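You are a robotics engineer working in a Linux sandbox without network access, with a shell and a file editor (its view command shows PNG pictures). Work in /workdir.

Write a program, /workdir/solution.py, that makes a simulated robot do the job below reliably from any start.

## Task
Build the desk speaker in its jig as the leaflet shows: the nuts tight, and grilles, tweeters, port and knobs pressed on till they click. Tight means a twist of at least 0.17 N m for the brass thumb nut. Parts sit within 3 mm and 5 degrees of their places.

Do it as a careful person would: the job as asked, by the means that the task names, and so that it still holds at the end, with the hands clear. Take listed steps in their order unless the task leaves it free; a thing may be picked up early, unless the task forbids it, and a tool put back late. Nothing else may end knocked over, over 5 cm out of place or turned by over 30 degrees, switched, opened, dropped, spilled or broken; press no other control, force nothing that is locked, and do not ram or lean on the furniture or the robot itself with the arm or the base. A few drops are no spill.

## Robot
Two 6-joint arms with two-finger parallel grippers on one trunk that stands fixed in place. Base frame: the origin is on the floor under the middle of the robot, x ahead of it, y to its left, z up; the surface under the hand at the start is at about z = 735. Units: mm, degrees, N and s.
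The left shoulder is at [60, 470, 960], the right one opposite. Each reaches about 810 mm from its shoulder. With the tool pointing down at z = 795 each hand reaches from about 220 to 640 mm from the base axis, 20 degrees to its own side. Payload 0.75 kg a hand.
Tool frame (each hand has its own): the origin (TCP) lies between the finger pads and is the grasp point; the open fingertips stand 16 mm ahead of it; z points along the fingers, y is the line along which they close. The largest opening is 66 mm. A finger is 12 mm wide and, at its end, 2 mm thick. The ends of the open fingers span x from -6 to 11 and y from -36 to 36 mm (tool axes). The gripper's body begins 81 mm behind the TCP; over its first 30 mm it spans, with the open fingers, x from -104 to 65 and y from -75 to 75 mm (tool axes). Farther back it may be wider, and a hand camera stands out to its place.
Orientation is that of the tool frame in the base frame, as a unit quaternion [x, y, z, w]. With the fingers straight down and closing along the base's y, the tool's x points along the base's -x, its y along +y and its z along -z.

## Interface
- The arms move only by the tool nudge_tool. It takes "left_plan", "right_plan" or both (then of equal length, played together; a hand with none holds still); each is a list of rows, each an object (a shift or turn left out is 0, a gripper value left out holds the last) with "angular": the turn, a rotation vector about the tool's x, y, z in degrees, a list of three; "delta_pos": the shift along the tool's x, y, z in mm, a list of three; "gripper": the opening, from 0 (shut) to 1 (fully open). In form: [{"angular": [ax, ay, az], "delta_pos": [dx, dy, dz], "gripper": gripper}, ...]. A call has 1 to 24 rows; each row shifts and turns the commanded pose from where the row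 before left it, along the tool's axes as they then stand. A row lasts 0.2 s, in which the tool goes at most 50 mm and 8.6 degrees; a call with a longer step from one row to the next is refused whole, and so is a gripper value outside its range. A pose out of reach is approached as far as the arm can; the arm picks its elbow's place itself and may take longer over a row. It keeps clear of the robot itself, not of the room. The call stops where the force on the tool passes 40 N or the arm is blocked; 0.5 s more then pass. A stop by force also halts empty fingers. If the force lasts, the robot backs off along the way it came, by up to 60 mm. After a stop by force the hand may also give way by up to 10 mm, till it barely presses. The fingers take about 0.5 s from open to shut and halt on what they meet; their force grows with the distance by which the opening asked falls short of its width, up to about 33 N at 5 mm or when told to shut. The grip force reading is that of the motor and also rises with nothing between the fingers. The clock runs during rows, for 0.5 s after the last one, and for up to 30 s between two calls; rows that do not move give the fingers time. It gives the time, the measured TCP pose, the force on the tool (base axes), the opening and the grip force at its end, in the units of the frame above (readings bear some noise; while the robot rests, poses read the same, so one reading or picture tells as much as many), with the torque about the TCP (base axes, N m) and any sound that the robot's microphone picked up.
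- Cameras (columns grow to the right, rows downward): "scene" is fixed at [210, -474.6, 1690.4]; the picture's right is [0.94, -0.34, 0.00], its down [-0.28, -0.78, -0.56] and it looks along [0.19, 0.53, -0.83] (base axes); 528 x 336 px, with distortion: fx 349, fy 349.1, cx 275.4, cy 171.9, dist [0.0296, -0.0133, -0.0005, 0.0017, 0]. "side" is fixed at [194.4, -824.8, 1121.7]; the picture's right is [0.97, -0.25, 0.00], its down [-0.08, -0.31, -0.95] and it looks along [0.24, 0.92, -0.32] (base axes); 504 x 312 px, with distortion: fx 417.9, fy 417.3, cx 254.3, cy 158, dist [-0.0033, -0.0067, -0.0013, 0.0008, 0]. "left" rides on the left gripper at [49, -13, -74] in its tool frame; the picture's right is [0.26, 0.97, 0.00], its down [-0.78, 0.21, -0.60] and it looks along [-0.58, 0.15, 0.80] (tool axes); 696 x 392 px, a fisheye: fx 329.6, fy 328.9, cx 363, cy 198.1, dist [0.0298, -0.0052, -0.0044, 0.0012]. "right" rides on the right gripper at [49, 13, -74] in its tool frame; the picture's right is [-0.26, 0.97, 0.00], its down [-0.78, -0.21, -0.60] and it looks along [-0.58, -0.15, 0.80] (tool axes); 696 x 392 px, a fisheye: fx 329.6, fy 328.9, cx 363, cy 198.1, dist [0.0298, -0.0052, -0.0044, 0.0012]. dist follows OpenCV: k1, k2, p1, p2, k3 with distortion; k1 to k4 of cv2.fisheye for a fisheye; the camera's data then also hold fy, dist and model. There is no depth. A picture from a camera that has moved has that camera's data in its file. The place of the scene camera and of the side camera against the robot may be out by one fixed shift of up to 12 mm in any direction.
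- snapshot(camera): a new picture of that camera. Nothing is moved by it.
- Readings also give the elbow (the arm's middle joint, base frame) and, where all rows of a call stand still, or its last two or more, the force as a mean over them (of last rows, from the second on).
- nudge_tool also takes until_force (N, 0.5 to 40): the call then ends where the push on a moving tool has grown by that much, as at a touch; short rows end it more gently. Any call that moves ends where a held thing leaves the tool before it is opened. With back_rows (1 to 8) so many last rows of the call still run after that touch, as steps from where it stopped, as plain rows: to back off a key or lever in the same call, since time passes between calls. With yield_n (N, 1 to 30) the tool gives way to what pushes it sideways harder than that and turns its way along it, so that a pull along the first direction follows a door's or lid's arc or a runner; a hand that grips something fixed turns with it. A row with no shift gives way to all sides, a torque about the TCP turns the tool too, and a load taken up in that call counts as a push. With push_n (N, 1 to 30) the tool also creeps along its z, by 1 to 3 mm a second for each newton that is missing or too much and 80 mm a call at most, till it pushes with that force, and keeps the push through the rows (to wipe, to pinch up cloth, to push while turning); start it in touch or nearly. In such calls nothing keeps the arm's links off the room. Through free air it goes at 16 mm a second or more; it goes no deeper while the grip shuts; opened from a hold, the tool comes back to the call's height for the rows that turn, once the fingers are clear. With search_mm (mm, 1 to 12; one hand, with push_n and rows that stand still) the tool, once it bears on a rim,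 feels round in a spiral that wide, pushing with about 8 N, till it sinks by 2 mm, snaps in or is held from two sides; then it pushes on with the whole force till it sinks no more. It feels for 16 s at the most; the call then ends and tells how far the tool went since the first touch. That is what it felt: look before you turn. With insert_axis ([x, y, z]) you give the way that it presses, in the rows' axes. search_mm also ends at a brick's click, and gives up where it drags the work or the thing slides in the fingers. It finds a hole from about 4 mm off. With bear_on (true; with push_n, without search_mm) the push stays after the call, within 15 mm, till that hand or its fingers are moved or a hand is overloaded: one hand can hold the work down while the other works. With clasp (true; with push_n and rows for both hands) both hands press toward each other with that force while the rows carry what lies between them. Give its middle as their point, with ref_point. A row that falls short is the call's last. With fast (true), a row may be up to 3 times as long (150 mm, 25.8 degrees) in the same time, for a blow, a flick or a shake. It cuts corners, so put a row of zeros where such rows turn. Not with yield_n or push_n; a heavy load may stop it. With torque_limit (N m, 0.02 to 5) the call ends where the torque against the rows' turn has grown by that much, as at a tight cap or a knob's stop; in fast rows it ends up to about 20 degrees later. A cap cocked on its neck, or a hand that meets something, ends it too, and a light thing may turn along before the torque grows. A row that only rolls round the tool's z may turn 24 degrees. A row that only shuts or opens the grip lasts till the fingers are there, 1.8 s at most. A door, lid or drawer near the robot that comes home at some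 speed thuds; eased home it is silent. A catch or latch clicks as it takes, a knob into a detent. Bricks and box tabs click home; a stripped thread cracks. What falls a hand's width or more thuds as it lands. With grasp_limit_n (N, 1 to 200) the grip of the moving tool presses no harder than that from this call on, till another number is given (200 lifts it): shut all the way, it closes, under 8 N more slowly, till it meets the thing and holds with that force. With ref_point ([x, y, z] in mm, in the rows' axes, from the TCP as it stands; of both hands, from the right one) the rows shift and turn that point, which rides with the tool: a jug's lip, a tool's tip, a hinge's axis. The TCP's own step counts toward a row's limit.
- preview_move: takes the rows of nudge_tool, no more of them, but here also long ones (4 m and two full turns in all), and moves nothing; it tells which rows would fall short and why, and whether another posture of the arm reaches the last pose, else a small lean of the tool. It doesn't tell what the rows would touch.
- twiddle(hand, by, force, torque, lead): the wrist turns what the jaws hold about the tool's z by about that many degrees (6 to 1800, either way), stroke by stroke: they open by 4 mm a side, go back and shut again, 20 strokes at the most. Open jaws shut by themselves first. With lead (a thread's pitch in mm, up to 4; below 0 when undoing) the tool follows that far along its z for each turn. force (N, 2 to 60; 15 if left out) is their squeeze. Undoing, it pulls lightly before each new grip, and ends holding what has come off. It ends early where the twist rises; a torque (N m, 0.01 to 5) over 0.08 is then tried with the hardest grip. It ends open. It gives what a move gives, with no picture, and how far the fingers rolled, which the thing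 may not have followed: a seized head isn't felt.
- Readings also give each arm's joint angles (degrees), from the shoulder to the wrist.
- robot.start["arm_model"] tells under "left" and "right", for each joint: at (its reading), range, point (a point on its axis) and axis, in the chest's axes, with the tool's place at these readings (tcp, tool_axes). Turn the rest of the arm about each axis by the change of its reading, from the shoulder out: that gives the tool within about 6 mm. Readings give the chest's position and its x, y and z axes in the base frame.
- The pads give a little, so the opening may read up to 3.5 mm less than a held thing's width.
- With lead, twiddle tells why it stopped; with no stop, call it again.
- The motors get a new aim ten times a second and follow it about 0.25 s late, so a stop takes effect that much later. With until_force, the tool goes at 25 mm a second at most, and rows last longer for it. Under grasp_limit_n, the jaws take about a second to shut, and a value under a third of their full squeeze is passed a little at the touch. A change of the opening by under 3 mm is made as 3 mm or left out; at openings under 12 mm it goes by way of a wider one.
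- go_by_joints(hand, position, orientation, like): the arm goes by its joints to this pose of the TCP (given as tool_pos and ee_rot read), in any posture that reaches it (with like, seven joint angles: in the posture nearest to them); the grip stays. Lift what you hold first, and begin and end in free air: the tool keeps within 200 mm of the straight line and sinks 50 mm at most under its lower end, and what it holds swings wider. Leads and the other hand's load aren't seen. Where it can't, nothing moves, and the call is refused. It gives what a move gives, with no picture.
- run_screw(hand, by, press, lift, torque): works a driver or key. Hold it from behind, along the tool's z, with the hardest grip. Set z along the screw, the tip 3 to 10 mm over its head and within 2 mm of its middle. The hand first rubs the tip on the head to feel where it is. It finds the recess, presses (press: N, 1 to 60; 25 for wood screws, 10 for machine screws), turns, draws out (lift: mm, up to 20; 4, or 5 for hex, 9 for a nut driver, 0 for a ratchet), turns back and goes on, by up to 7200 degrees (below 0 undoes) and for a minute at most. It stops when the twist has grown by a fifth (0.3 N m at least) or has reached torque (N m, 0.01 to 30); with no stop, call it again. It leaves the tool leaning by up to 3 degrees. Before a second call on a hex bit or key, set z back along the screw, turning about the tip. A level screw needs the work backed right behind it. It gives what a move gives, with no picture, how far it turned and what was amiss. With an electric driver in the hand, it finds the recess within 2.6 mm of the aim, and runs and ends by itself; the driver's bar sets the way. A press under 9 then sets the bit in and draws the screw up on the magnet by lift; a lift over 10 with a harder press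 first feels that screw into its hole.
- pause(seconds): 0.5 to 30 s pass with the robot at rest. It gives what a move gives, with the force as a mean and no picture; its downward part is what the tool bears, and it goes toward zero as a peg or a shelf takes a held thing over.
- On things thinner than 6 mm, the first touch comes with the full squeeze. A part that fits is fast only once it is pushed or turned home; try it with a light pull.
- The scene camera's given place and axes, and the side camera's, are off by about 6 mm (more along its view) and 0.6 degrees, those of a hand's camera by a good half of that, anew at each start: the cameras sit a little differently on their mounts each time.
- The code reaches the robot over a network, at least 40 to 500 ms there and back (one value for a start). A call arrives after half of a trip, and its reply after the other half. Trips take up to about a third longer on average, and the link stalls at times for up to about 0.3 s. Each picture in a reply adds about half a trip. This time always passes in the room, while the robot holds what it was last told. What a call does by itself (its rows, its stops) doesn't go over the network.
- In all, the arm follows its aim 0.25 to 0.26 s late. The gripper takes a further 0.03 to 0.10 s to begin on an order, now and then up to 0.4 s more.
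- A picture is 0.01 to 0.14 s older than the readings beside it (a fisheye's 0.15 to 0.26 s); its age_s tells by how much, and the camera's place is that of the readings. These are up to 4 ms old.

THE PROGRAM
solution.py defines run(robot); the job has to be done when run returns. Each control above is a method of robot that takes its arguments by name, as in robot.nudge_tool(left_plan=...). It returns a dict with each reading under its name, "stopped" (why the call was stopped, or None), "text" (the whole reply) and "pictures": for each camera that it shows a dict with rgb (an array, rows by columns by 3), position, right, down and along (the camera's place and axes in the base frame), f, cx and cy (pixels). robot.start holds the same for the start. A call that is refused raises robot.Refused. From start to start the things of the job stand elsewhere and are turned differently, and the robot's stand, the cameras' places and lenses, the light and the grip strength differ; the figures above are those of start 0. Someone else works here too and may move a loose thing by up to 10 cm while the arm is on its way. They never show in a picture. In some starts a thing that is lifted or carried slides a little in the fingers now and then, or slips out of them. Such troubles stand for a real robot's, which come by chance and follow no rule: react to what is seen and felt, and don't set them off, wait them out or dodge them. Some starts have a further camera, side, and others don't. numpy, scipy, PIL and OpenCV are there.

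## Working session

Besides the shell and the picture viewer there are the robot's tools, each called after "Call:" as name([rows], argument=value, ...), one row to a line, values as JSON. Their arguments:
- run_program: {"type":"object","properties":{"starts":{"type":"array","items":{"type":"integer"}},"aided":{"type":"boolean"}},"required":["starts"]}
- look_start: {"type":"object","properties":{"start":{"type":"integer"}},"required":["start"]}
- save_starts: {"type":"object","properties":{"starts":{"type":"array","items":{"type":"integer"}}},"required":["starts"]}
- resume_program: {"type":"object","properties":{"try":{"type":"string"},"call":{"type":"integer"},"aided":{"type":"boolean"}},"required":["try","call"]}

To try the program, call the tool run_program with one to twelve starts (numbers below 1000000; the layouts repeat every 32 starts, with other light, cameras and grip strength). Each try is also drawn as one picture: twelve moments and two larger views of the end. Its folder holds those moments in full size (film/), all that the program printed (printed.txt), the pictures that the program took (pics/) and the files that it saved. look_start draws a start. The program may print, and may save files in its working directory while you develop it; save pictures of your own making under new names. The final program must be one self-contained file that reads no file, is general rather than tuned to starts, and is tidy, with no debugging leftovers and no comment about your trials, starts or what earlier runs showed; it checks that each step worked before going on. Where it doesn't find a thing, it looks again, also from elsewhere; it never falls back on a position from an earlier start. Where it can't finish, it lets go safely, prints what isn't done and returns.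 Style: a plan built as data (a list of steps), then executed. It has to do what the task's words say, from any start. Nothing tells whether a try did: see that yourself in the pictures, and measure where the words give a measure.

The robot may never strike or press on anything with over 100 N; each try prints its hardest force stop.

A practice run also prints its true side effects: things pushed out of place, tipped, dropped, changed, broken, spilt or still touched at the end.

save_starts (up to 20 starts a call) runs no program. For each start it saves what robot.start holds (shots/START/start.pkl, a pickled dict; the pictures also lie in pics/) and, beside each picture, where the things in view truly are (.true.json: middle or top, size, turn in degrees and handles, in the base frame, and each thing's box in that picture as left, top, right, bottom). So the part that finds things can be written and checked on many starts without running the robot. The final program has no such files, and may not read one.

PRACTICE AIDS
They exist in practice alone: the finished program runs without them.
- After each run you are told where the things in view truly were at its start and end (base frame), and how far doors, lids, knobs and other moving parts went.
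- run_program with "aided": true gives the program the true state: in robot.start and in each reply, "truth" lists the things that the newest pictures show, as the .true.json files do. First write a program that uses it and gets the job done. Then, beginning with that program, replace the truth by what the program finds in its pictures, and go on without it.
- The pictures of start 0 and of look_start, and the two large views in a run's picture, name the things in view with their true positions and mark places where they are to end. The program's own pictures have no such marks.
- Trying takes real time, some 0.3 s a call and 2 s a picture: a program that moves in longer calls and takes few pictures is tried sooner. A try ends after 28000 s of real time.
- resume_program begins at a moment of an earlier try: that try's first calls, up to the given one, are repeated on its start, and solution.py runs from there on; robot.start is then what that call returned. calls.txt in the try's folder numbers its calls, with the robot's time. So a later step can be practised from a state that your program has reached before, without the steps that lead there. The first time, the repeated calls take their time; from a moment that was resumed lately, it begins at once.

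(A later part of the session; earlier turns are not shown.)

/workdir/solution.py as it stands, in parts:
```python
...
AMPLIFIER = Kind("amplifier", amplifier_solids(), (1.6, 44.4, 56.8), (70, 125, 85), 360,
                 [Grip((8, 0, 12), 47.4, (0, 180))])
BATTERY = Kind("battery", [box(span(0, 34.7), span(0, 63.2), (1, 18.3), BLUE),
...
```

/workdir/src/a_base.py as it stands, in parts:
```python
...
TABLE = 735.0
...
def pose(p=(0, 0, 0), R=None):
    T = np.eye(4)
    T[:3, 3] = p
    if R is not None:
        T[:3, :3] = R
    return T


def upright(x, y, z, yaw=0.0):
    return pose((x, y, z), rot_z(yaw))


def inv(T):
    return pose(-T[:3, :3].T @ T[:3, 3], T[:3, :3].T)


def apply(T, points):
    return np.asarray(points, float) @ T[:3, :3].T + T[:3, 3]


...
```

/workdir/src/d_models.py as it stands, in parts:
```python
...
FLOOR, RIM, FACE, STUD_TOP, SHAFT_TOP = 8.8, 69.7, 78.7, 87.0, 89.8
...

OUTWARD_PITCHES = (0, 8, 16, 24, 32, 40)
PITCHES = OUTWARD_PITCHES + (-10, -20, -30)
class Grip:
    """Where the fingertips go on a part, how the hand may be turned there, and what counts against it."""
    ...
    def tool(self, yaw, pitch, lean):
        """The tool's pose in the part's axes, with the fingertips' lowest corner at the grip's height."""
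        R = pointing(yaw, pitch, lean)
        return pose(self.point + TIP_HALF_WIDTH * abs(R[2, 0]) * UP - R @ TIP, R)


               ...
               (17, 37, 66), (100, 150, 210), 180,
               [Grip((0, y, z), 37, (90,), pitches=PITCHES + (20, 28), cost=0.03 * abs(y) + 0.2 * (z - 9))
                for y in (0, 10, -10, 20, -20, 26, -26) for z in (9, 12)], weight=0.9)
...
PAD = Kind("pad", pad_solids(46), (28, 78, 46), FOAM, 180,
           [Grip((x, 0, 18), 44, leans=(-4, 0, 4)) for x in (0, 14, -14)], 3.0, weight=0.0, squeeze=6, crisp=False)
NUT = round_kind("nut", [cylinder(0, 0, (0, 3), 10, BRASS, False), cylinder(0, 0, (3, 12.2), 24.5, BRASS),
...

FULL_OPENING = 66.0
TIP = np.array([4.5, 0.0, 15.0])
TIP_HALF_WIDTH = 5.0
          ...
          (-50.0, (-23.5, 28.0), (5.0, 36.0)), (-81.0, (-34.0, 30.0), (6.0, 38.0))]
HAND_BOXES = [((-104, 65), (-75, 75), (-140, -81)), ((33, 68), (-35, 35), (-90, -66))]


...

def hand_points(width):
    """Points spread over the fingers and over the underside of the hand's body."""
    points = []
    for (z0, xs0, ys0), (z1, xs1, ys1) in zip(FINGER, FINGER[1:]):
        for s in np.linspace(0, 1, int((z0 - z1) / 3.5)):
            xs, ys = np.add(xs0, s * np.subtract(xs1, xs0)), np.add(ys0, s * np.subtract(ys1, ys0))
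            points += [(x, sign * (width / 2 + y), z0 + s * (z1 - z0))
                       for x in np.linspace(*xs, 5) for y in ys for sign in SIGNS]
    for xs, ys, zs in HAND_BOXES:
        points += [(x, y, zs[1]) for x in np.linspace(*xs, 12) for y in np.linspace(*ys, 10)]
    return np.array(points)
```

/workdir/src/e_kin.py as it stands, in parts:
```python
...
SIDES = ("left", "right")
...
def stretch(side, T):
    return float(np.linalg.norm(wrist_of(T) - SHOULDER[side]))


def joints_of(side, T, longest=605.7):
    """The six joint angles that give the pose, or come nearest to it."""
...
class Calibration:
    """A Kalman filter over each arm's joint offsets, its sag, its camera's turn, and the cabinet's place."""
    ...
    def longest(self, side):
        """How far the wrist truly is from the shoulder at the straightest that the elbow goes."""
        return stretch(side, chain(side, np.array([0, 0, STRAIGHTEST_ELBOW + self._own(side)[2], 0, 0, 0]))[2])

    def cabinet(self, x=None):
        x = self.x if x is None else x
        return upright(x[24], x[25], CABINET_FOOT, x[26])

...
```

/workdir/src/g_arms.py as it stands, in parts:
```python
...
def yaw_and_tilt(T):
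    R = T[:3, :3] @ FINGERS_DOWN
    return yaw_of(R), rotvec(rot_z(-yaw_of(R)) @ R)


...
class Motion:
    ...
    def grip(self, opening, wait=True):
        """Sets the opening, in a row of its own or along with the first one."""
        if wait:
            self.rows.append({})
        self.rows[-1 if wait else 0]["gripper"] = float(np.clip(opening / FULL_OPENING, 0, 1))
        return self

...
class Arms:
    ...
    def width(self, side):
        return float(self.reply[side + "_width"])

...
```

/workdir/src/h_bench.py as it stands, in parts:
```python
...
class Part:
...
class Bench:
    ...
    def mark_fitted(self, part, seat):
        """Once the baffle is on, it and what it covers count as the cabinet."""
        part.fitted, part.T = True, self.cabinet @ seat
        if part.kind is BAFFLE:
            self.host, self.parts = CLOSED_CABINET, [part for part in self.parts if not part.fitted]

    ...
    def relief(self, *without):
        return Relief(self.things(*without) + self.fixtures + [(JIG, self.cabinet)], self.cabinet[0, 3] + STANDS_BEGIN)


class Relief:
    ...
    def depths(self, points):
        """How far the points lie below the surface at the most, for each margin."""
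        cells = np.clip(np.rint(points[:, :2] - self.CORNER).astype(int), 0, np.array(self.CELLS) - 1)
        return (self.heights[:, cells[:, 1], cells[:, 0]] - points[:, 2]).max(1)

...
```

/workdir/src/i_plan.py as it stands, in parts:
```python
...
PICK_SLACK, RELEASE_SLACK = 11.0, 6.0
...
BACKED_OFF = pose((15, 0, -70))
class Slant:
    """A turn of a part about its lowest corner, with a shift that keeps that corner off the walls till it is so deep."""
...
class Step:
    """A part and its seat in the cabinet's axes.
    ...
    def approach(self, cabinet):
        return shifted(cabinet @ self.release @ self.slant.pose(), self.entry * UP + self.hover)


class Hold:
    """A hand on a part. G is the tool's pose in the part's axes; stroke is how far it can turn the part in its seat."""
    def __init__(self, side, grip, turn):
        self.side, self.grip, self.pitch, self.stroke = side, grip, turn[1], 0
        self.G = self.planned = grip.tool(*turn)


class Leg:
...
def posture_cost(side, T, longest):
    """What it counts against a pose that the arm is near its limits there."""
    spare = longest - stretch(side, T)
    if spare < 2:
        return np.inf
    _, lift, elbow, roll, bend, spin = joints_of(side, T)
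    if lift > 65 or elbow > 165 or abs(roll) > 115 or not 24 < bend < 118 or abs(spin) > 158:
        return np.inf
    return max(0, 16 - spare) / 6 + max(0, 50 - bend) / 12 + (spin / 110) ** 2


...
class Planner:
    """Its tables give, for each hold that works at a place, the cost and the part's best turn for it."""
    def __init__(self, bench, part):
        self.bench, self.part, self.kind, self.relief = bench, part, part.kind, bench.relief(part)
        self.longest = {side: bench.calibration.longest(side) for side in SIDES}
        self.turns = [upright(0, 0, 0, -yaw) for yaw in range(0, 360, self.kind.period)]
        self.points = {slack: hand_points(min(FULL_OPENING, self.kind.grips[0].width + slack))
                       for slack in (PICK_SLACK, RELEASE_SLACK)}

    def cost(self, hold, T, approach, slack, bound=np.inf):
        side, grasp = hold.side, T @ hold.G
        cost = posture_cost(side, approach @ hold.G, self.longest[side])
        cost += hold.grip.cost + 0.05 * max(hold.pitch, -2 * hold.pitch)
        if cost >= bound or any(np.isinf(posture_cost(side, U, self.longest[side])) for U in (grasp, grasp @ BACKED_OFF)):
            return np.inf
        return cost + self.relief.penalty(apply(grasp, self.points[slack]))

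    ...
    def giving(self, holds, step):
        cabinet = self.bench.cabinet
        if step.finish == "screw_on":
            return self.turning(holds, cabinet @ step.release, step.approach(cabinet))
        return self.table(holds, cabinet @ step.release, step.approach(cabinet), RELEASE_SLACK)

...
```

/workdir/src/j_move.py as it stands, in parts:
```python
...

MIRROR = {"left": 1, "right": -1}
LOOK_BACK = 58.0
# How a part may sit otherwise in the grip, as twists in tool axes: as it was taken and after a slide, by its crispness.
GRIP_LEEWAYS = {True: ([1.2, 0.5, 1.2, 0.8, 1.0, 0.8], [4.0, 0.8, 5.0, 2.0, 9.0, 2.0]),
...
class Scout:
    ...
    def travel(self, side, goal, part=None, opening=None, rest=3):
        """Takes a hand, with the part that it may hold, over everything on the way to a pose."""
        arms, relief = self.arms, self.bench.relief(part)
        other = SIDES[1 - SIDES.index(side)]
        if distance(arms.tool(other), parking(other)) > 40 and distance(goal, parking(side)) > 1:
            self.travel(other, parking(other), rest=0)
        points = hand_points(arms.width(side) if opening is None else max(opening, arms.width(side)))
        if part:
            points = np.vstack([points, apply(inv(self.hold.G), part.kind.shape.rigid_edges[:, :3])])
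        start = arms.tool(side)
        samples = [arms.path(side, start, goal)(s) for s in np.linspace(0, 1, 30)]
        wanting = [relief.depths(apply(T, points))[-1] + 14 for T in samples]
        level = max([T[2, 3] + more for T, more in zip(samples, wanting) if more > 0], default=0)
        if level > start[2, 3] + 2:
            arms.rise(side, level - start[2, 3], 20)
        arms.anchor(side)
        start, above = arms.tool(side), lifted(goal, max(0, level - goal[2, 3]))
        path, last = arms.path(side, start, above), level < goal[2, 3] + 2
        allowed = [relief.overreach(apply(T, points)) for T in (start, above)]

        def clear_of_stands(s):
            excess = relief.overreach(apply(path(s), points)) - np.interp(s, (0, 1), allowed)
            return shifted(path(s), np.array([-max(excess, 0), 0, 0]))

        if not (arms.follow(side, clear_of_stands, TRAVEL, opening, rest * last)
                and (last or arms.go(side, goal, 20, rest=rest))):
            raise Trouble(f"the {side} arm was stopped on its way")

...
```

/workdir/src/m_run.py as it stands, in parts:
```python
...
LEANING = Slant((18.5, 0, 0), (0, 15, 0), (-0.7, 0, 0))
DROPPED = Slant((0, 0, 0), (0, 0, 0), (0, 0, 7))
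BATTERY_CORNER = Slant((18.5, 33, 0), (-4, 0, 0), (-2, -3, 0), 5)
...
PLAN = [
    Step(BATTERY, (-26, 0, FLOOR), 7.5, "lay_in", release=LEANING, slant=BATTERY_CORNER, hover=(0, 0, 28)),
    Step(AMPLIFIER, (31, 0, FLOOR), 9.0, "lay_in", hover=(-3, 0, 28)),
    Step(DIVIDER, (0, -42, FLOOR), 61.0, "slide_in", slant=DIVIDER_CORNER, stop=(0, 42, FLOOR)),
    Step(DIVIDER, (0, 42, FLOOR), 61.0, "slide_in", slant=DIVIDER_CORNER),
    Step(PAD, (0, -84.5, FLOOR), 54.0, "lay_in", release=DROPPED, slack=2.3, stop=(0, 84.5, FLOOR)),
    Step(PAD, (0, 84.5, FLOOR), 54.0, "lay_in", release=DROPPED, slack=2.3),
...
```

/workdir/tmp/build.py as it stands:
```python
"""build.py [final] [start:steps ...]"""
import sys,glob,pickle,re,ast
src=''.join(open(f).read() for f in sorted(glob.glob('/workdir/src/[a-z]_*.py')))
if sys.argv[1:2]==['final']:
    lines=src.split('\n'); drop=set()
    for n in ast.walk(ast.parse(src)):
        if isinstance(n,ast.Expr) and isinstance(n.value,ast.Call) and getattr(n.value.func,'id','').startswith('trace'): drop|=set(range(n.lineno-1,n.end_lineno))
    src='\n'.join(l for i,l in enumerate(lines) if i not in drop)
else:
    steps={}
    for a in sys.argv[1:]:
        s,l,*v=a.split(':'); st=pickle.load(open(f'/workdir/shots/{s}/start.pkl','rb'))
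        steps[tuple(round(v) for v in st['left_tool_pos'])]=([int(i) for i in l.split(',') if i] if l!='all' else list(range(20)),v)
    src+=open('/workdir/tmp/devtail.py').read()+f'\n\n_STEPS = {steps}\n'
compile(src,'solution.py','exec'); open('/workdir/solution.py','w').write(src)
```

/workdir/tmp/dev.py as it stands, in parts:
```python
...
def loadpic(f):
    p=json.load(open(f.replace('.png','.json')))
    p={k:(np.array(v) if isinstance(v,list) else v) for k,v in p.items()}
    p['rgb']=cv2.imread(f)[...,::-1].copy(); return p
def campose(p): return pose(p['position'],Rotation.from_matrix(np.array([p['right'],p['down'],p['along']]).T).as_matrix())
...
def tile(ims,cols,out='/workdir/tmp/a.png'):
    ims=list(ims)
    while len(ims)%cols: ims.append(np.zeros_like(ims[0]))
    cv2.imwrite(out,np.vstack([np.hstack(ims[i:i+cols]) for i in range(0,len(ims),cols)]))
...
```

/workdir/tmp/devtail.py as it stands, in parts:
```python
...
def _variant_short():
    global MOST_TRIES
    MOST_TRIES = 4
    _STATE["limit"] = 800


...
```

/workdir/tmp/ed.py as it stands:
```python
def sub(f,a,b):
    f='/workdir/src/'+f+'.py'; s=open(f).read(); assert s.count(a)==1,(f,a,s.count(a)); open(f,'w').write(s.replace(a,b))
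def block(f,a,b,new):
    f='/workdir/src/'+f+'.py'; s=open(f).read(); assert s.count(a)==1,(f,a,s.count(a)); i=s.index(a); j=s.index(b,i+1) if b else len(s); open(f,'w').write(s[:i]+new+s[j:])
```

```bash
cd /workdir; awk '$1>=329 && $1<=352' /tmp/t5.txt | cut -c1-170; cat > tmp/r2.py <<'EOF'
exec(open('/workdir/tmp/dev.py').read())
def bench_at(x,y,steps):
    cal=Calibration(); cal.x[24:]=x,y,0; b=Bench(cal)
    for i in steps:
        p=Part(PLAN[i].kind,b.cabinet@PLAN[i].seat); b.parts.append(p); b.mark_fitted(p,PLAN[i].seat)
    return b
CABS=[(430,80),(480,-70),(480,-20),(480,30),(480,80),(480,130),(530,30),(530,80),(530,130)]
if __name__=='__main__':
  for i in map(int,sys.argv[1].split(',')):
    st=PLAN[i]
    for x,y in CABS:
        b=bench_at(x,y,range(i)); part=Part(st.kind,upright(300,300,TABLE)); P=Planner(b,part)
        holds=[Hold(s,g,t) for s in SIDES for g in st.kind.grips for t in g.turns]; tb=P.giving(holds,st)
        out=[]
        for s in SIDES:
            hs=sorted((h for h in tb if h.side==s),key=lambda h:tb[h][0])
            if hs:
                h=hs[0]; T=b.cabinet@st.release@tb[h][1]@h.G
                out.append('%s %.1f p%d g%s yaw%.0f str%.0f st%d d%s'%(s[0],tb[h][0],h.pitch,h.grip.point.astype(int).tolist(),yaw_and_tilt(T)[0],stretch(s,T),h.stroke,np.round(P.relief.depths(apply(T,P.points[RELEASE_SLACK]))).astype(int).tolist()))
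        print(i,st.kind.name,(x,y),' | '.join(out))
EOF
python tmp/r2.py 0,1,4,5; cat tmp/q6.py
```

```text
329 601s seated baffle 0.98 496 0.98 [0.08 0.46 -0.07 -0.07 0.03 -0.04]
329 601s LEG nut 4.60 screw_on left 8 225 [429.0 62.1 735.0] -0.00 [480.0 150.0 813.0] 75.03
332 607s sight nut 1.00 98 0.99 [-0.17 0.11 -0.02 -0.12 -0.00 -0.00]
334 610s sight nut 0.99 96 0.98 [-0.05 0.05 -0.08 -0.02 -0.03 -0.00]
335 612s down [-0.25 -0.33 -0.87]
336 613s shut 23.50 0 [-0.25 -0.33 -0.87]
340 620s held nut 1.00 63 [0.06 0.37 -0.03 0.04 0.07 -0.02] 1.00 [0.06 0.37 -0.03 0.06 0.07 -0.04]
340 620s host 0.92 156 [0.17 0.52 -0.17 0.06 -0.05 -0.09]
340 620s line up [0.57 0.67 -16.8 0.17 0.03 -0.08]
342 622s held nut 0.97 61 [-0.02 0.01 0.04 0.00 -0.04 -0.00] 0.97 [-0.02 0.01 0.04 0.01 -0.04 -0.00]
342 622s host 0.95 143 [0.20 0.49 -0.08 0.06 -0.00 -0.09]
342 622s line up [-0.20 0.26 -0.83 0.03 0.17 0.00]
343 624s feed 10.63 [0.18 -0.28 11.6 -0.04 -0.11 -0.03]
344 626s feed 7.11 [0.17 -0.38 8.13 -0.04 -0.09 -0.07]
345 627s feed 3.63 [0.32 -0.53 7.82 -0.10 -0.14 -0.09]
346 629s lean [0.32 -0.53 7.82 -0.10 -0.14 -0.09]
347 631s SAID nudge_tool None snap
347 631s scrub 0 -1.64 0.91 6.98 [-0.47 0.01 0.01]
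348 635s SAID nudge_tool None snap
348 635s first stroke 225 [-0.27 -1.85 6.98 -0.47 0.01 0.01] 0.30
349 635s MOCK reach 559.14 [-36.8 47.1 56.5 -0.41 81.4 -179.4]
349 640s pulled 8.02
351 642s MOCK reach 561.68 [-36.2 45.4 55.3 -1.82 83.4 177.8]
352 647s held nut 1.00 63 [0.01 -0.00 -0.02 0.01 0.02 -0.00] 1.00 [0.01 -0.00 -0.02 0.01 0.02 -0.00]
352 647s host 0.94 472 [-0.47 0.11 0.45 -0.04 -0.02 0.02]
352 647s line up [-1.00 1.09 6.48 0.09 -1.68 102.5]
0 battery (430, 80) l 0.8 p0 g[0, 0, 9] yaw-90 str563 st0 d[-8, -8, -8, 11] | r 31.1 p28 g[0, -26, 12] yaw86 str583 st0 d[7, 20, 20, 36]
0 battery (480, -70) r 1.8 p16 g[0, 0, 9] yaw88 str567 st0 d[-8, -8, -8, 17]
0 battery (480, -20) l 29.8 p28 g[0, -26, 12] yaw-86 str579 st0 d[7, 20, 20, 36] | r 4.6 p20 g[0, -20, 9] yaw87 str576 st0 d[-2, 0, 15, 34]
0 battery (480, 30) l 2.0 p20 g[0, 0, 9] yaw-87 str583 st0 d[-2, -2, -2, 18] | r 37.0 p-30 g[0, 26, 12] yaw-94 str575 st0 d[11, 19, 20, 36]
0 battery (480, 80) l 1.2 p8 g[0, 0, 9] yaw-89 str580 st0 d[-8, -8, -8, 12]
0 battery (480, 130) l 0.8 p0 g[0, 0, 9] yaw-90 str568 st0 d[-8, -8, -8, 11]
0 battery (530, 30) l 36.8 p-30 g[0, 26, 12] yaw94 str581 st0 d[11, 19, 20, 36]
0 battery (530, 80) l 4.6 p20 g[0, -20, 9] yaw-87 str583 st0 d[-2, 0, 15, 34]
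0 battery (530, 130) l 1.6 p8 g[0, -10, 9] yaw-89 str587 st0 d[-8, -1, -1, 12]
1 amplifier (430, 80) l 1.8 p24 g[8, 0, 12] yaw0 str508 st0 d[-13, -13, -4, -1]
1 amplifier (480, -70) r 1.5 p24 g[8, 0, 12] yaw0 str549 st0 d[-13, -13, -4, -1]
1 amplifier (480, -20) r 1.5 p24 g[8, 0, 12] yaw0 str586 st0 d[-13, -13, -4, -1]
1 amplifier (480, 30) l 1.5 p24 g[8, 0, 12] yaw0 str579 st0 d[-13, -13, -4, -1]
1 amplifier (480, 80) l 1.5 p24 g[8, 0, 12] yaw0 str542 st0 d[-13, -13, -4, -1]
1 amplifier (480, 130) l 2.0 p24 g[8, 0, 12] yaw0 str507 st0 d[-13, -13, -4, -1]
1 amplifier (530, 30) 
1 amplifier (530, 80) l 1.4 p24 g[8, 0, 12] yaw0 str577 st0 d[-13, -13, -4, -1]
1 amplifier (530, 130) l 1.4 p24 g[8, 0, 12] yaw0 str545 st0 d[-13, -13, -4, -1]
4 pad (430, 80) l 5.4 p16 g[0, 0, 18] yaw-1 str582 st0 d[-1, 2, 10, 29] | r 2.3 p0 g[-14, 0, 18] yaw0 str577 st0 d[-6, -1, 8, 28]
4 pad (480, -70) r 2.2 p0 g[14, 0, 18] yaw0 str532 st0 d[-6, -1, 8, 28]
4 pad (480, -20) r 2.2 p0 g[14, 0, 18] yaw0 str562 st0 d[-6, -1, 8, 28]
4 pad (480, 30) l 41.8 p40 g[-14, 0, 18] yaw1 str581 st0 d[19, 22, 29, 35] | r 2.3 p0 g[-14, 0, 18] yaw0 str574 st0 d[-6, -1, 8, 28]
4 pad (480, 80) l 24.8 p16 g[-14, 0, 18] yaw0 str591 st0 d[5, 9, 16, 31] | r 5.2 p16 g[0, 0, 18] yaw-1 str581 st0 d[-1, 2, 10, 29]
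4 pad (480, 130) l 4.1 p8 g[-14, 0, 18] yaw-0 str582 st0 d[-4, 1, 9, 28] | r 33.0 p40 g[0, 0, 18] yaw-1 str579 st0 d[10, 20, 24, 30]
4 pad (530, 30) r 4.9 p16 g[0, 0, 18] yaw-1 str577 st0 d[-1, 2, 10, 29]
4 pad (530, 80) l 36.1 p40 g[0, 0, 18] yaw0 str581 st0 d[14, 17, 22, 32] | r 25.2 p32 g[0, 0, 18] yaw-1 str578 st0 d[6, 13, 14, 29]
4 pad (530, 130) l 20.1 p-20 g[0, 0, 18] yaw179 str588 st0 d[2, 5, 12, 29]
5 pad (430, 80) l 2.2 p0 g[14, 0, 18] yaw0 str486 st0 d[-6, -1, 8, 28]
5 pad (480, -70) l 4.2 p8 g[-14, 0, 18] yaw0 str583 st0 d[-4, 1, 9, 28] | r 25.9 p32 g[0, 0, 18] yaw1 str586 st0 d[6, 13, 14, 29]
5 pad (480, -20) l 2.3 p0 g[0, 0, 18] yaw0 str577 st0 d[-6, -1, 8, 28]
5 pad (480, 30) l 2.2 p0 g[14, 0, 18] yaw0 str556 st0 d[-6, -1, 8, 28]
5 pad (480, 80) l 2.2 p0 g[14, 0, 18] yaw0 str526 st0 d[-6, -1, 8, 28]
5 pad (480, 130) l 2.2 p0 g[14, 0, 18] yaw0 str501 st0 d[-6, -1, 8, 28]
5 pad (530, 30) l 2.2 p0 g[-14, 0, 18] yaw0 str573 st0 d[-6, -1, 8, 28]
5 pad (530, 80) l 2.2 p0 g[14, 0, 18] yaw0 str569 st0 d[-6, -1, 8, 28]
5 pad (530, 130) l 2.2 p0 g[14, 0, 18] yaw0 str545 st0 d[-6, -1, 8, 28]
exec(open('/workdir/tmp/dev.py').read())
B=CABINET.shape.boxes; B=B[B[:,5]>30]
def clear(P):
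    d=np.maximum(np.maximum(B[None,:,:3]-P[:,None],P[:,None]-B[None,:,3:]),-1e9)
    out=np.linalg.norm(np.maximum(d,0),axis=2)+np.minimum(d.max(2),0)
    return out.min()
def pts(w):
    P=[]
    for (z0,xs0,ys0),(z1,xs1,ys1) in zip(FINGER,FINGER[1:]):
        for s in np.linspace(0,1,int((z0-z1)/1.2)):
            xs,ys=np.add(xs0,s*np.subtract(xs1,xs0)),np.add(ys0,s*np.subtract(ys1,ys0))
            P+=[(x,sg*(w/2+ys[1]),z0+s*(z1-z0)) for x in np.linspace(*xs,9) for sg in SIGNS]
    return np.array(P)
H=pts(37)
for cab in ((530,30),(530,80),(480,30),(480,-20),(480,-70),(530,130)):
    C=upright(*cab,CABINET_FOOT); res=[]
    for side in SIDES:
      m=MIRROR[side]
      for lean in (4,6,8,10,12,15):
        for gy in (-20,-10,0,10,20,26):
          for gz in (9,12):
            for pitch in (0,4,8,12,16,20,24,28,32):
              for up in (0,3):
                G=Grip((0,m*gy,gz),37).tool(-90*m,pitch,0)
                T=pose((-26,0,FLOOR+up))@Slant((18.5,0,0),(0,lean,0),(-.7,0,0)).pose()@G
                st=max(stretch(side,C@lifted(T,h)) for h in (0,15))
                if st<598: res.append((round(clear(apply(T,H)),1),side,lean,gy,gz,pitch,up,round(st)))
    res.sort(reverse=True); print(cab,res[:4],[r for r in res if r[4]==9 and r[6]==0][:2])
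```

```bash
cd /workdir; cat > tmp/r3.py <<'EOF'
exec(open('/workdir/tmp/dev.py').read())
ims=[]
for s in range(32):
    fs=glob.glob(f'/workdir/shots/{s}/pics/000_side.png')
    if not fs: continue
    p=loadpic(fs[0]); st=pickle.load(open(f'/workdir/shots/{s}/start.pkl','rb')); C=campose(p)
    T=pose(st['right_tool_pos'],Rotation.from_quat(st['right_ee_rot']).as_matrix())
    def pr(P):
        l=apply(inv(C),apply(T,P)); return np.array([p['cx'],p['cy']])+p['f']*l[...,:2]/l[...,2:]
    c=pr([0,0,-60]); d=np.linalg.norm(T[:3,3]-C[:3,3]); ims.append((d,s,p,c,pr,T,C))
ims.sort(key=lambda a:a[0]); out=[]
for d,s,p,c,_,T,C in ims[:4]:
    def pr(P):
        l=apply(inv(C),apply(T,P)); return np.array([p['cx'],p['cy']])+p['f']*l[...,:2]/l[...,2:]
    k=d/p['f']*2.2; o=c-np.array([330,260])/k
    z=cv2.warpAffine((255*(p['rgb'][...,::-1]/255.)**.55).astype(np.uint8),np.array([[k,0,-o[0]*k],[0,k,-o[1]*k]]),(660,480),flags=cv2.INTER_CUBIC)
    for xs,ys,zs in HAND_BOXES:
        for y in ys:
            q=(pr([(xs[0],y,zs[0]),(xs[1],y,zs[0]),(xs[1],y,zs[1]),(xs[0],y,zs[1])])-o)*k; cv2.polylines(z,[q.astype(np.int32)],True,(0,255,255),1)
    for P in ([0,0,15],[49,13,-74]): cv2.circle(z,tuple(((pr(P)-o)*k).astype(int)),4,(0,0,255),-1)
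    out.append(z); print(s,d,C[:3,3])
tile(out,2)
EOF
python tmp/r3.py
```

```text
15 669.2397627158743 [ 313.1 -913.3 1104.2]
16 674.1874294289386 [  244.6 -1001.3  1301.8]
20 708.1239227705839 [  64.6 -734.3 1264.7]
4 713.2387398340053 [ 162.3 -893.6 1243.8]
```

View /workdir/tmp/a.png

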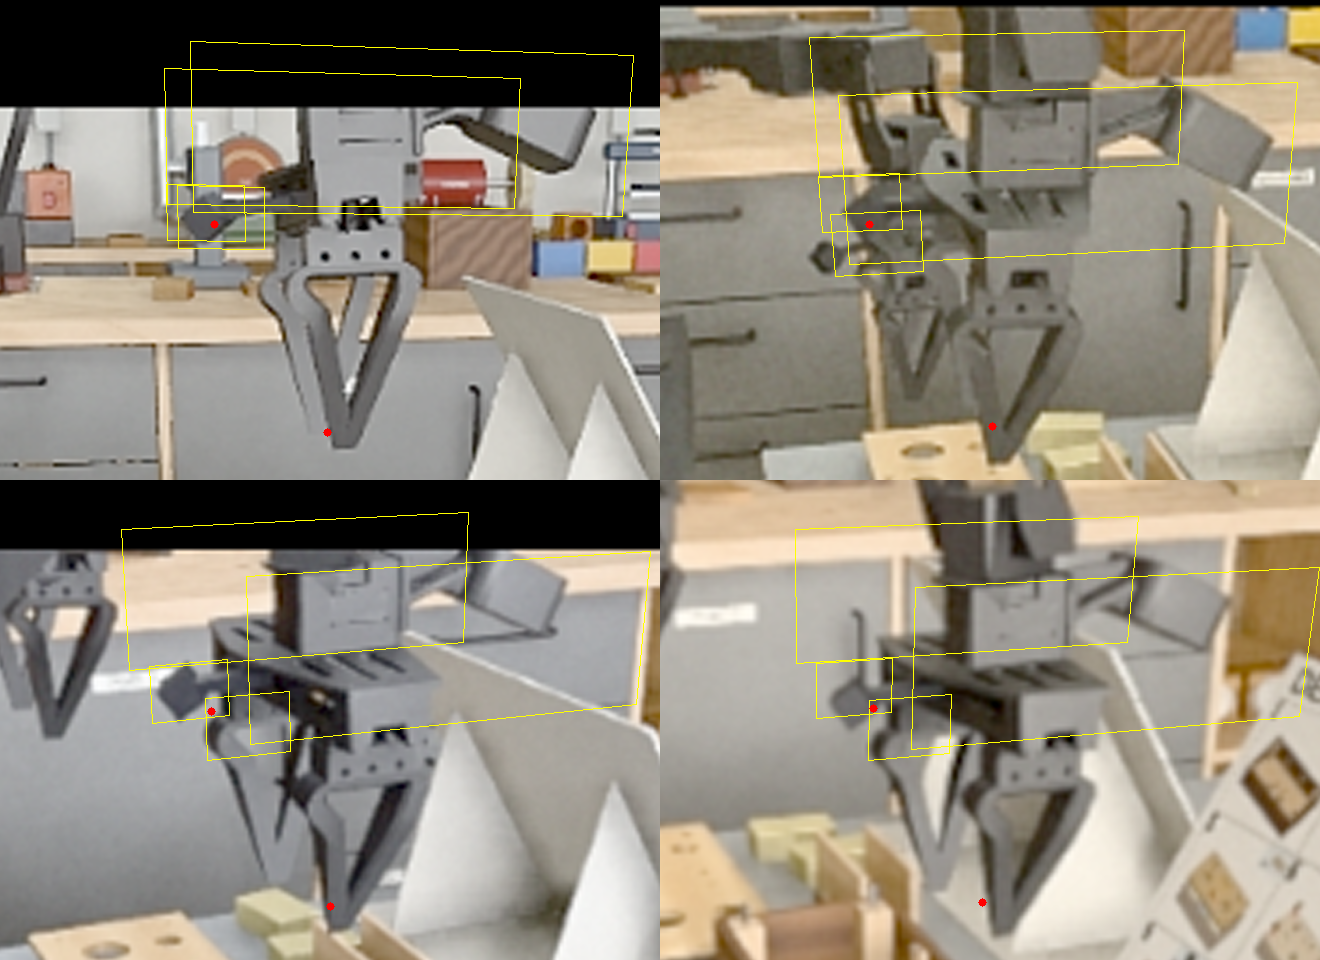

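```bash
cd /workdir; grep -h "LEG amplifier" runs/013_*/trace.txt | cut -c1-130 | sort -u -k6,8 | head -12; python - <<'EOF'
exec(open('/workdir/tmp/ed.py').read())
sub('d_models','''HAND_BOXES = [((-104, 65), (-75, 75), (-140, -81)), ((33, 68), (-35, 35), (-90, -66))]
''','''# The undersides of the left hand's body, its far bracket and its camera: two ends as x and z, and the span along y.
HAND_FACES = [((-32, -81), (34, -81), (-75, 75)), ((-32, -105), (-104, -98), (-25, 25)),
              ((34, -86), (57, -69), (-30, 1)), ((57, -69), (76, -85), (-30, 1))]
''')
sub('d_models','def hand_points(width):','def hand_points(side, width):')
sub('d_models','''    for xs, ys, zs in HAND_BOXES:
        points += [(x, y, zs[1]) for x in np.linspace(*xs, 12) for y in np.linspace(*ys, 10)]
''','''    for start, end, ys in HAND_FACES:
        points += [(x, MIRROR[side] * y, z) for x, z in np.linspace(start, end, 7)
                   for y in np.linspace(*ys, 5 + (ys[1] - ys[0]) // 12)]
''')
sub('d_models','FULL_OPENING = 66.0\n','MIRROR = {"left": 1, "right": -1}\nFULL_OPENING = 66.0\n')
sub('j_move','MIRROR = {"left": 1, "right": -1}\n','')
sub('j_move','hand_points(arms.width(side) if','hand_points(side, arms.width(side) if')
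sub('i_plan','''{slack: hand_points(min(FULL_OPENING, self.kind.grips[0].width + slack))
                       for slack in''','''{(side, slack): hand_points(side, min(FULL_OPENING, self.kind.grips[0].width + slack))
                       for side in SIDES for slack in''')
sub('i_plan','self.points[slack]','self.points[side, slack]')
EOF
sed -i 's/P.points\[RELEASE_SLACK\]/P.points[s,RELEASE_SLACK]/' tmp/r2.py; python tmp/r2.py 0,1,2,4 | grep -E "530|480, -20|480, 80"; cat > tmp/r4.py <<'EOF'
__name__='x'; exec(open('/workdir/tmp/r2.py').read())
b=bench_at(530,30,[0]); st=PLAN[1]
for s in SIDES:
  for p in (24,32,40,48):
    G=st.kind.grips[0].tool(0,p,0); T=b.cabinet@st.release@G
    print(s,p,[(round(stretch(s,U)),joints_of(s,U).round()) for U in (T,st.approach(b.cabinet)@G,T@BACKED_OFF)])
EOF
python tmp/r4.py
```

```text
18 32s LEG amplifier 7.89 lay_in left -20 0 [367.3 29.1 735.0] -107.07 [559.1 81.6 743.1] 179.98
18 31s LEG amplifier 5.47 lay_in left 0 0 [309.9 65.7 735.0] 35.06 [461.5 86.1 743.1] -178.82
40 102s LEG amplifier 3.43 lay_in left 16 0 [324.7 66.8 735.0] 10.14 [514.1 134.4 743.1] 0.62
291 612s LEG amplifier 4.34 lay_in left 24 0 [410.4 109.0 735.0] -48.63 [561.5 32.9 743.1] -29.70
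40 109s LEG amplifier 1.48 lay_in left 8 0 [293.6 322.8 735.0] -86.05 [517.5 77.9 743.1] -30.07
40 103s LEG amplifier 4.88 lay_in right -10 0 [335.0 -34.8 735.0] 74.33 [509.9 -73.1 743.1] 179.58
18 30s LEG amplifier 8.51 lay_in right 24 0 [361.1 -72.9 735.0] -177.95 [513.3 -23.3 743.1] -0.23
41 103s LEG amplifier 9.04 set_down right 0 0 [295.8 -141.3 735.0] -20.80 [344.3 -40.0 735.0] 0.00
0 battery (480, -20) l 5.3 p32 g[0, -10, 12] yaw-86 str579 st0 d[-2, -1, 15, 22] | r 2.8 p28 g[0, 10, 9] yaw86 str576 st0 d[-4, -4, -3, 23]
0 battery (480, 80) l 1.2 p8 g[0, 0, 9] yaw-89 str580 st0 d[-8, -8, -8, 12]
0 battery (530, 30) l 6.1 p32 g[0, -26, 12] yaw-86 str582 st0 d[-2, -2, 15, 36]
0 battery (530, 80) l 2.4 p24 g[0, 0, 9] yaw-87 str585 st0 d[-8, -6, -2, 23]
0 battery (530, 130) l 1.6 p8 g[0, -10, 9] yaw-89 str587 st0 d[-8, -1, -1, 12]
1 amplifier (480, -20) r 1.5 p24 g[8, 0, 12] yaw0 str586 st0 d[-13, -13, -13, -11]
1 amplifier (480, 80) l 1.5 p24 g[8, 0, 12] yaw0 str542 st0 d[-13, -13, -13, -11]
1 amplifier (530, 30) 
1 amplifier (530, 80) l 1.4 p24 g[8, 0, 12] yaw0 str577 st0 d[-13, -13, -13, -11]
1 amplifier (530, 130) l 1.4 p24 g[8, 0, 12] yaw0 str545 st0 d[-13, -13, -13, -11]
2 divider (480, -20) r 0.2 p0 g[-30, 0, 43] yaw0 str569 st0 d[-33, -25, -25, -25]
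2 divider (480, 80) l 0.2 p0 g[-30, 0, 43] yaw0 str586 st0 d[-33, -25, -25, -25] | r 2.4 p32 g[-30, 0, 43] yaw0 str580 st0 d[-9, -6, -3, 3]
2 divider (530, 30) l 2.3 p32 g[-30, 0, 43] yaw0 str584 st0 d[-9, -6, -3, 3] | r 1.7 p24 g[-30, 0, 43] yaw0 str581 st0 d[-16, -12, -9, 1]
2 divider (530, 80) l 1.1 p16 g[-30, 0, 43] yaw0 str580 st0 d[-33, -22, -15, -4]
2 divider (530, 130) l 0.2 p0 g[-30, 0, 43] yaw0 str588 st0 d[-33, -25, -25, -25]
4 pad (480, -20) r 2.2 p0 g[14, 0, 18] yaw0 str562 st0 d[-6, -1, 8, 28]
4 pad (480, 80) l 24.8 p16 g[-14, 0, 18] yaw0 str591 st0 d[5, 9, 16, 31] | r 5.2 p16 g[0, 0, 18] yaw-1 str581 st0 d[-1, 2, 10, 29]
4 pad (530, 30) r 4.9 p16 g[0, 0, 18] yaw-1 str577 st0 d[-1, 2, 10, 29]
4 pad (530, 80) l 36.1 p40 g[0, 0, 18] yaw0 str581 st0 d[14, 17, 22, 32] | r 25.2 p32 g[0, 0, 18] yaw-1 str578 st0 d[6, 13, 14, 29]
4 pad (530, 130) l 20.1 p-20 g[0, 0, 18] yaw179 str588 st0 d[2, 5, 12, 29]
left 24 [(612, array([-46.,  78.,  14.,  18.,  72., -49.])), (611, array([-46.,  74.,  14.,  18.,  75., -48.])), (586, array([-49.,  59.,  41.,  20.,  65., -55.]))]
left 32 [(594, array([-48.,  69.,  34.,  28.,  57., -59.])), (592, array([-48.,  65.,  36.,  27.,  60., -58.])), (563, array([-52.,  54.,  55.,  31.,  54., -66.]))]
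left 40 [(579, array([-50.,  65.,  46.,  41.,  49., -72.])), (576, array([-50.,  61.,  47.,  39.,  51., -70.])), (543, array([-54.,  52.,  64.,  45.,  48., -80.]))]
left 48 [(566, array([-51.,  64.,  53.,  56.,  44., -86.])), (562, array([-52.,  59.,  55.,  54.,  46., -84.])), (528, array([-57.,  52.,  70.,  60.,  46., -96.]))]
right 24 [(657, array([ 50.,  78.,  14., -19.,  73.,  53.])), (656, array([ 50.,  75.,  14., -19.,  76.,  52.])), (632, array([ 53.,  73.,  14., -19.,  79.,  54.]))]
right 32 [(640, array([ 51.,  79.,  14., -27.,  68.,  57.])), (638, array([ 52.,  76.,  14., -26.,  71.,  56.])), (611, array([ 55.,  74.,  14., -27.,  74.,  58.]))]
right 40 [(626, array([ 53.,  81.,  14., -35.,  64.,  63.])), (623, array([ 53.,  77.,  14., -34.,  67.,  61.])), (593, array([ 58.,  66.,  35., -38.,  61.,  71.]))]
right 48 [(614, array([ 55.,  83.,  14., -45.,  60.,  70.])), (610, array([ 55.,  79.,  14., -43.,  63.,  67.])), (579, array([ 60.,  63.,  46., -52.,  55.,  85.]))]
```

```bash
cd /workdir; python - <<'EOF'
import pickle
st=pickle.load(open('/workdir/shots/0/start.pkl','rb'))
for s in ('left','right'):
    m=st['arm_model'][s]; print(s,[ (j['range']) for j in (m['joints'] if isinstance(m,dict) and 'joints' in m else m)] )
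EOF
cat > tmp/r4.py <<'EOF'
__name__='x'; exec(open('/workdir/tmp/r2.py').read().replace("exec(open('/workdir/tmp/dev.py').read())","exec(open('/workdir/tmp/dev.py').read()); exec(open('/workdir/src/i_plan.py').read().replace('lift > 65','lift > 69'))"))
for drop,gz in ((7,18),(10,18),(10,21),(14,21)):
    PAD.grips=[Grip((x,0,gz),44,leans=(-4,0,4),pitches=PITCHES+(20,28)) for x in (0,7,-7,14,-14,22)]
    st=Step(PAD,(0,-84.5,FLOOR),54.,'lay_in',release=Slant((0,0,0),(0,0,0),(0,0,drop))); out=[]
    for x,y in CABS:
        b=bench_at(x,y,range(4)); P=Planner(b,Part(PAD,upright(300,300,TABLE)))
        tb=P.giving([Hold(s,g,t) for s in SIDES for g in PAD.grips for t in g.turns],st); h=min(tb,key=lambda h:tb[h][0])
        out.append('%s%.1f p%d x%d'%(h.side[0],tb[h][0],h.pitch,h.grip.point[0]))
    print(drop,gz,' | '.join(out))
EOF
python tmp/r4.py
```

```text
7 18 r2.3 p0 x-14 | r2.2 p0 x14 | r2.2 p0 x14 | r2.3 p0 x-7 | r5.0 p16 x-7 | l4.1 p8 x-14 | r4.9 p16 x0 | r21.8 p28 x-7 | l13.3 p20 x-7
10 18 r2.0 p0 x-14 | r1.9 p0 x14 | r1.9 p0 x14 | r2.0 p0 x-14 | r3.1 p16 x-7 | l3.0 p8 x-14 | r3.0 p16 x0 | r13.1 p28 x7 | l6.4 p20 x-7
10 21 r1.6 p0 x-14 | r1.5 p0 x14 | r1.5 p0 x14 | r1.5 p0 x-14 | r2.7 p16 x-7 | l2.7 p8 x-14 | r2.7 p16 x0 | r6.2 p28 x7 | l4.1 p24 x0
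14 21 r1.0 p0 x-14 | r0.8 p0 x14 | r0.9 p0 x14 | r0.9 p0 x-14 | r1.8 p16 x-7 | l1.8 p16 x7 | r1.7 p16 x0 | r4.2 p32 x7 | l2.9 p24 x-7Traceback (most recent call last):
  File "<stdin>", line 4, in <module>
TypeError: string indices must be integers, not 'str'
```

```bash
cd /workdir; python - <<'EOF'
import pickle
st=pickle.load(open('/workdir/shots/0/start.pkl','rb'))
print(str(st['arm_model']['left'])[:1200])
import glob,numpy as np
mx=[]
for f in glob.glob('/workdir/runs/01[23]_*/log.pkl'):
    L=pickle.load(open(f,'rb'))
    mx.append(max(e['reply'][s+'_joint angles'][1] for e in L if 'reply' in e and 'left_joint angles' in e['reply'] for s in ('left','right')))
print(np.round(mx))
EOF
```

```text
{'at': [41.31, 10.13, 0.0, 85.81, 0.01, 85.03, 41.16], 'range': [[-175.0, 175.0], [-104.0, 70.0], [0.0, 0.0], [2.0, 178.0], [-175.0, 175.0], [-105.0, 126.0], [-175.0, 175.0]], 'point': [[60.0, 470.0, -48.0], [60.0, 470.0, 0.0], [60.0, 470.0, 0.0], [143.6, 396.5, 284.9], [293.1, 265.1, 264.2], [367.8, 199.5, 253.8], [366.4, 200.6, 149.1]], 'axis': [[0.0, 0.0, -1.0], [0.6602, 0.7511, 0.0], [0.0, 0.0, 0.0], [0.6602, 0.7511, 0.0], [-0.7471, 0.6567, 0.1034], [0.6602, 0.7511, -0.0002], [0.0129, -0.011, 0.9999]], 'slides': [False, False, False, False, False, False, False], 'tcp': [365.3, 201.7, 54.1], 'tool_axes': [[-0.9999, 0.0017, 0.0121], [0.0019, 0.9999, 0.011], [-0.0121, 0.011, -0.9999]]}
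[69. 69. 57. 64. 68. 64. 61. 46. 45. 55. 65. 53. 55. 64.]
```

```bash
cd /workdir; python - <<'EOF'
exec(open('/workdir/tmp/ed.py').read())
sub('i_plan','lift > 65','lift > 67.5')
sub('i_plan','return max(0, 16 - spare) / 6 + max','return max(0, 16 - spare) / 6 + max(0, lift - 63) / 4 + max')
sub('d_models','''           [Grip((x, 0, 18), 44, leans=(-4, 0, 4)) for x in (0, 14, -14)], 3.0, weight=0.0, squeeze=6, crisp=False)''',
'''           [Grip((x, 0, z), 44, leans=(-4, 0, 4), cost=0.02 * abs(x) + 0.4 * (z - 18))
            for x in (0, 7, -7, 14, -14) for z in (18, 21)], 3.0, weight=0.0, squeeze=6, crisp=False)''')
sub('d_models','OUTWARD_PITCHES = (0, 8, 16, 24, 32, 40)','OUTWARD_PITCHES = (0, 8, 16, 20, 24, 28, 32, 40)')
sub('d_models','pitches=PITCHES + (20, 28), cost','cost')
sub('m_run','(0, 0, 7))','(0, 0, 12))')
s=open('/workdir/src/m_run.py').read().replace('54.0, "lay_in"','49.0, "lay_in"'); open('/workdir/src/m_run.py','w').write(s)
sub('i_plan',"hold.grip.cost + 0.05 * max(hold.pitch, -2 * hold.pitch)","hold.cost")
sub('i_plan',"        self.G = self.planned = grip.tool(*turn)\n","        self.G = self.planned = grip.tool(*turn)\n        self.cost = grip.cost + 0.05 * max(self.pitch, -2 * self.pitch) + 0.1 * abs(turn[2])\n")
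sub('i_plan','''        cost = posture_cost(side, approach @ hold.G, self.longest[side])
        cost += hold.cost
''','''        cost = posture_cost(side, approach @ hold.G, self.longest[side]) + hold.cost
''')
s=open('/workdir/tmp/devtail.py').read().replace('_STATE["limit"] = 800','_STATE["limit"] = 850').replace("MOST_TRIES = 4","MOST_TRIES = 5"); open('/workdir/tmp/devtail.py','w').write(s)
EOF
python tmp/r2.py 1,4,6,7,8,9,10 | grep -E "530|480, -70" | sed -E 's/g\[[^]]*\] //g; s/ d\[[^]]*\]//g'; python tmp/build.py 24:0,1,2,3,4,5:pivot; (time python tmp/mock.py 24 2>&1 | tail -12;  grep -E "LEG|MOCK|TROUBLE|LOST|squared|corner|dipped" /tmp/mock/trace.txt | cut -c1-170 | head -30)
```

```text
1 amplifier (480, -70) r 1.2 p20 yaw0 str559 st0
1 amplifier (530, 30) l 36.3 p40 yaw0 str579 st0
1 amplifier (530, 80) l 1.4 p24 yaw0 str577 st0
1 amplifier (530, 130) l 1.2 p20 yaw0 str556 st0
4 pad (480, -70) r 2.0 p0 yaw0 str521 st0
4 pad (530, 30) r 3.2 p16 yaw-1 str578 st0
4 pad (530, 80) l 21.0 p32 yaw0 str591 st0 | r 5.9 p28 yaw-1 str586 st0
4 pad (530, 130) l 4.5 p24 yaw-1 str585 st0
6 baffle (480, -70) r 0.5 p0 yaw90 str549 st0
6 baffle (530, 30) l 1.9 p24 yaw-90 str550 st0
6 baffle (530, 80) l 1.4 p16 yaw-90 str537 st0
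6 baffle (530, 130) l 0.6 p0 yaw-90 str543 st0
7 nut (480, -70) l 3.3 p0 yaw60 str563 st225 | r 7.4 p32 yaw105 str576 st105
7 nut (530, 30) l 3.3 p0 yaw75 str531 st225
7 nut (530, 80) l 3.3 p0 yaw90 str502 st240
7 nut (530, 130) l 3.3 p0 yaw90 str477 st240
8 nut (480, -70) l 7.0 p24 yaw0 str574 st90 | r 12.3 p40 yaw75 str585 st60
8 nut (530, 30) l 5.8 p24 yaw30 str578 st120
8 nut (530, 80) l 4.7 p16 yaw45 str575 st150
8 nut (530, 130) l 3.3 p0 yaw90 str567 st225
9 nut (480, -70) r 3.3 p0 yaw150 str468 st225
9 nut (530, 30) l 14.3 p40 yaw-30 str579 st45 | r 3.3 p0 yaw165 str568 st240
9 nut (530, 80) l 8.9 p32 yaw-15 str576 st75 | r 5.3 p16 yaw105 str579 st120
9 nut (530, 130) l 6.8 p28 yaw0 str564 st105 | r 7.4 p28 yaw90 str571 st90
10 nut (480, -70) r 3.3 p0 yaw150 str549 st240
10 nut (530, 30) r 7.7 p32 yaw90 str588 st105
10 nut (530, 80) r 10.8 p32 yaw75 str590 st75
10 nut (530, 130) l 11.7 p40 yaw-15 str578 st60 | r 14.9 p40 yaw60 str581 st45
the battery could not be fitted
no pad is to be seen
robot 895 s, real 173 s, 533 calls
battery [-21.89   5.04   0.7 ] 180.0 0.0
amplifier [31.35 -0.41  8.8 ] -0.0 0.0
divider [ -1.86 -44.34   8.8 ] 0.1 0.0
pad [  5.41 -83.87   8.8 ] 0.2 0.0
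divider [-2.31 39.65  8.8 ] -0.0 0.0
pad [ 0.75 85.66  8.8 ] 0.0 0.0
18 36s LEG battery 4.40 lay_in left 8 0 [327.2 392.2 735.0] 110.06 [504.5 130.3 743.1] -88.91
36 73s corner in [0.10 0.15 3.72 -0.06 -0.11 0.04]
37 76s dipped [3.52 4.91 2.62 0.34 -0.30 0.19]
43 85s TROUBLE battery it sits askew
43 85s LEG battery 48.28 lay_in left 8 0 [508.4 128.3 736.0] -90.03 [504.5 130.3 743.1] -88.91
60 108s corner in [-0.02 -0.05 3.70 -0.06 -0.11 0.05]
61 111s dipped [3.56 4.96 2.53 0.33 -0.30 0.20]
66 119s TROUBLE battery it sits askew
66 119s LEG battery 48.24 lay_in left 8 0 [508.4 128.3 735.9] -90.15 [504.5 130.3 743.1] -88.91
83 143s corner in [0.01 -0.00 3.70 -0.04 -0.14 -0.03]
84 146s dipped [3.40 5.05 2.53 0.33 -0.27 0.20]
89 154s TROUBLE battery it sits askew
89 154s LEG battery 48.46 lay_in left 8 0 [508.3 128.3 736.0] -90.26 [504.5 130.3 743.1] -88.91
106 177s corner in [-0.02 -0.04 3.64 -0.05 -0.11 -0.00]
107 180s dipped [3.56 4.96 2.56 0.30 -0.28 0.17]
112 188s TROUBLE battery it sits askew
112 188s LEG amplifier 8.35 set_down left 0 0 [401.6 128.1 735.0] -116.76 [340.5 -0.00 735.0] -90.00
127 215s LEG amplifier 2.36 lay_in left 20 0 [340.8 -0.22 735.0] -89.99 [561.5 130.3 743.1] 0.04
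148 251s LEG divider 0.74 slide_in left 0 0 [599.3 385.8 740.0] -90.02 [530.6 88.3 743.1] 0.04
180 308s squared [-6.49 3.04 -15.1 0.72 1.56 0.02]
192 327s corner in [0.24 0.04 51.1 -0.05 -0.11 -0.03]
193 329s dipped [-3.54 -2.20 50.5 -0.19 0.22 -0.19]
207 353s TROUBLE divider it sits askew
207 353s LEG divider 1.16 slide_in left 8 0 [530.6 87.4 736.6] -0.00 [530.6 88.3 743.1] 0.04
239 404s squared [-8.28 1.48 -16.0 0.30 1.98 0.30]
251 423s corner in [0.19 0.09 51.1 -0.10 -0.06 0.04]
252 426s dipped [-3.51 -1.99 50.4 -0.21 0.26 -0.11]
266 449s TROUBLE divider it sits askew
266 449s LEG divider 1.16 slide_in left 8 0 [530.5 87.7 736.4] 0.02 [530.6 88.3 743.1] 0.04
272 459s LOST divider the fingers missed it
real	2m58.652s
user	3m58.328s
sys	0m12.677s
```

```bash
cd /workdir; python - <<'EOF'
exec(open('/workdir/tmp/ed.py').read())
sub('d_models','[Grip((8, 0, 12), 47.4, (0, 180))])','[Grip((8, 0, 12), 47.4, (0, 180)), Grip((4, 0, 17), 47.4, (0, 180), cost=0.8)])')
EOF
python tmp/r2.py 1 | grep -E "530"; python tmp/build.py 5:0,1,2,3,4,5:short 19:0,1,2,3,4,5:short 24:0,1,2,3,4,5:short 16:0,1,2,3,4,5:short:deep 27:0,1,2,3,4,5:short 23:2,3,4,5:short:pivot 12:0,1,2,3,4,5:short:deep 7:0,1,2,3,4,5:short 26:0,1,2,3,4,5:short:deep 13:6,10,7,8:short 17:6,10,8,9:short 21:6,7,8,9:short; tail -3 solution.py | cut -c1-900
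```

```text
1 amplifier (530, 30) l 5.7 p-30 g[4, 0, 17] yaw180 str591 st0 d[-18, -18, -18, -11]
1 amplifier (530, 80) l 1.4 p24 g[8, 0, 12] yaw0 str577 st0 d[-13, -13, -13, -11]
1 amplifier (530, 130) l 1.2 p20 g[8, 0, 12] yaw0 str556 st0 d[-13, -13, -13, -13]


_STEPS = {(338, 102, 1002): ([0, 1, 2, 3, 4, 5], ['short']), (370, 191, 997): ([0, 1, 2, 3, 4, 5], ['short']), (410, 360, 1021): ([0, 1, 2, 3, 4, 5], ['short']), (351, 14, 963): ([0, 1, 2, 3, 4, 5], ['short', 'deep']), (276, 84, 1064): ([0, 1, 2, 3, 4, 5], ['short']), (331, 121, 1024): ([2, 3, 4, 5], ['short', 'pivot']), (351, -1, 963): ([0, 1, 2, 3, 4, 5], ['short', 'deep']), (342, 87, 1017): ([0, 1, 2, 3, 4, 5], ['short']), (365, 202, 1044): ([0, 1, 2, 3, 4, 5], ['short', 'deep']), (308, 175, 1095): ([6, 10, 7, 8], ['short']), (288, 15, 1042): ([6, 10, 8, 9], ['short']), (349, 51, 998): ([6, 7, 8, 9], ['short'])}
```

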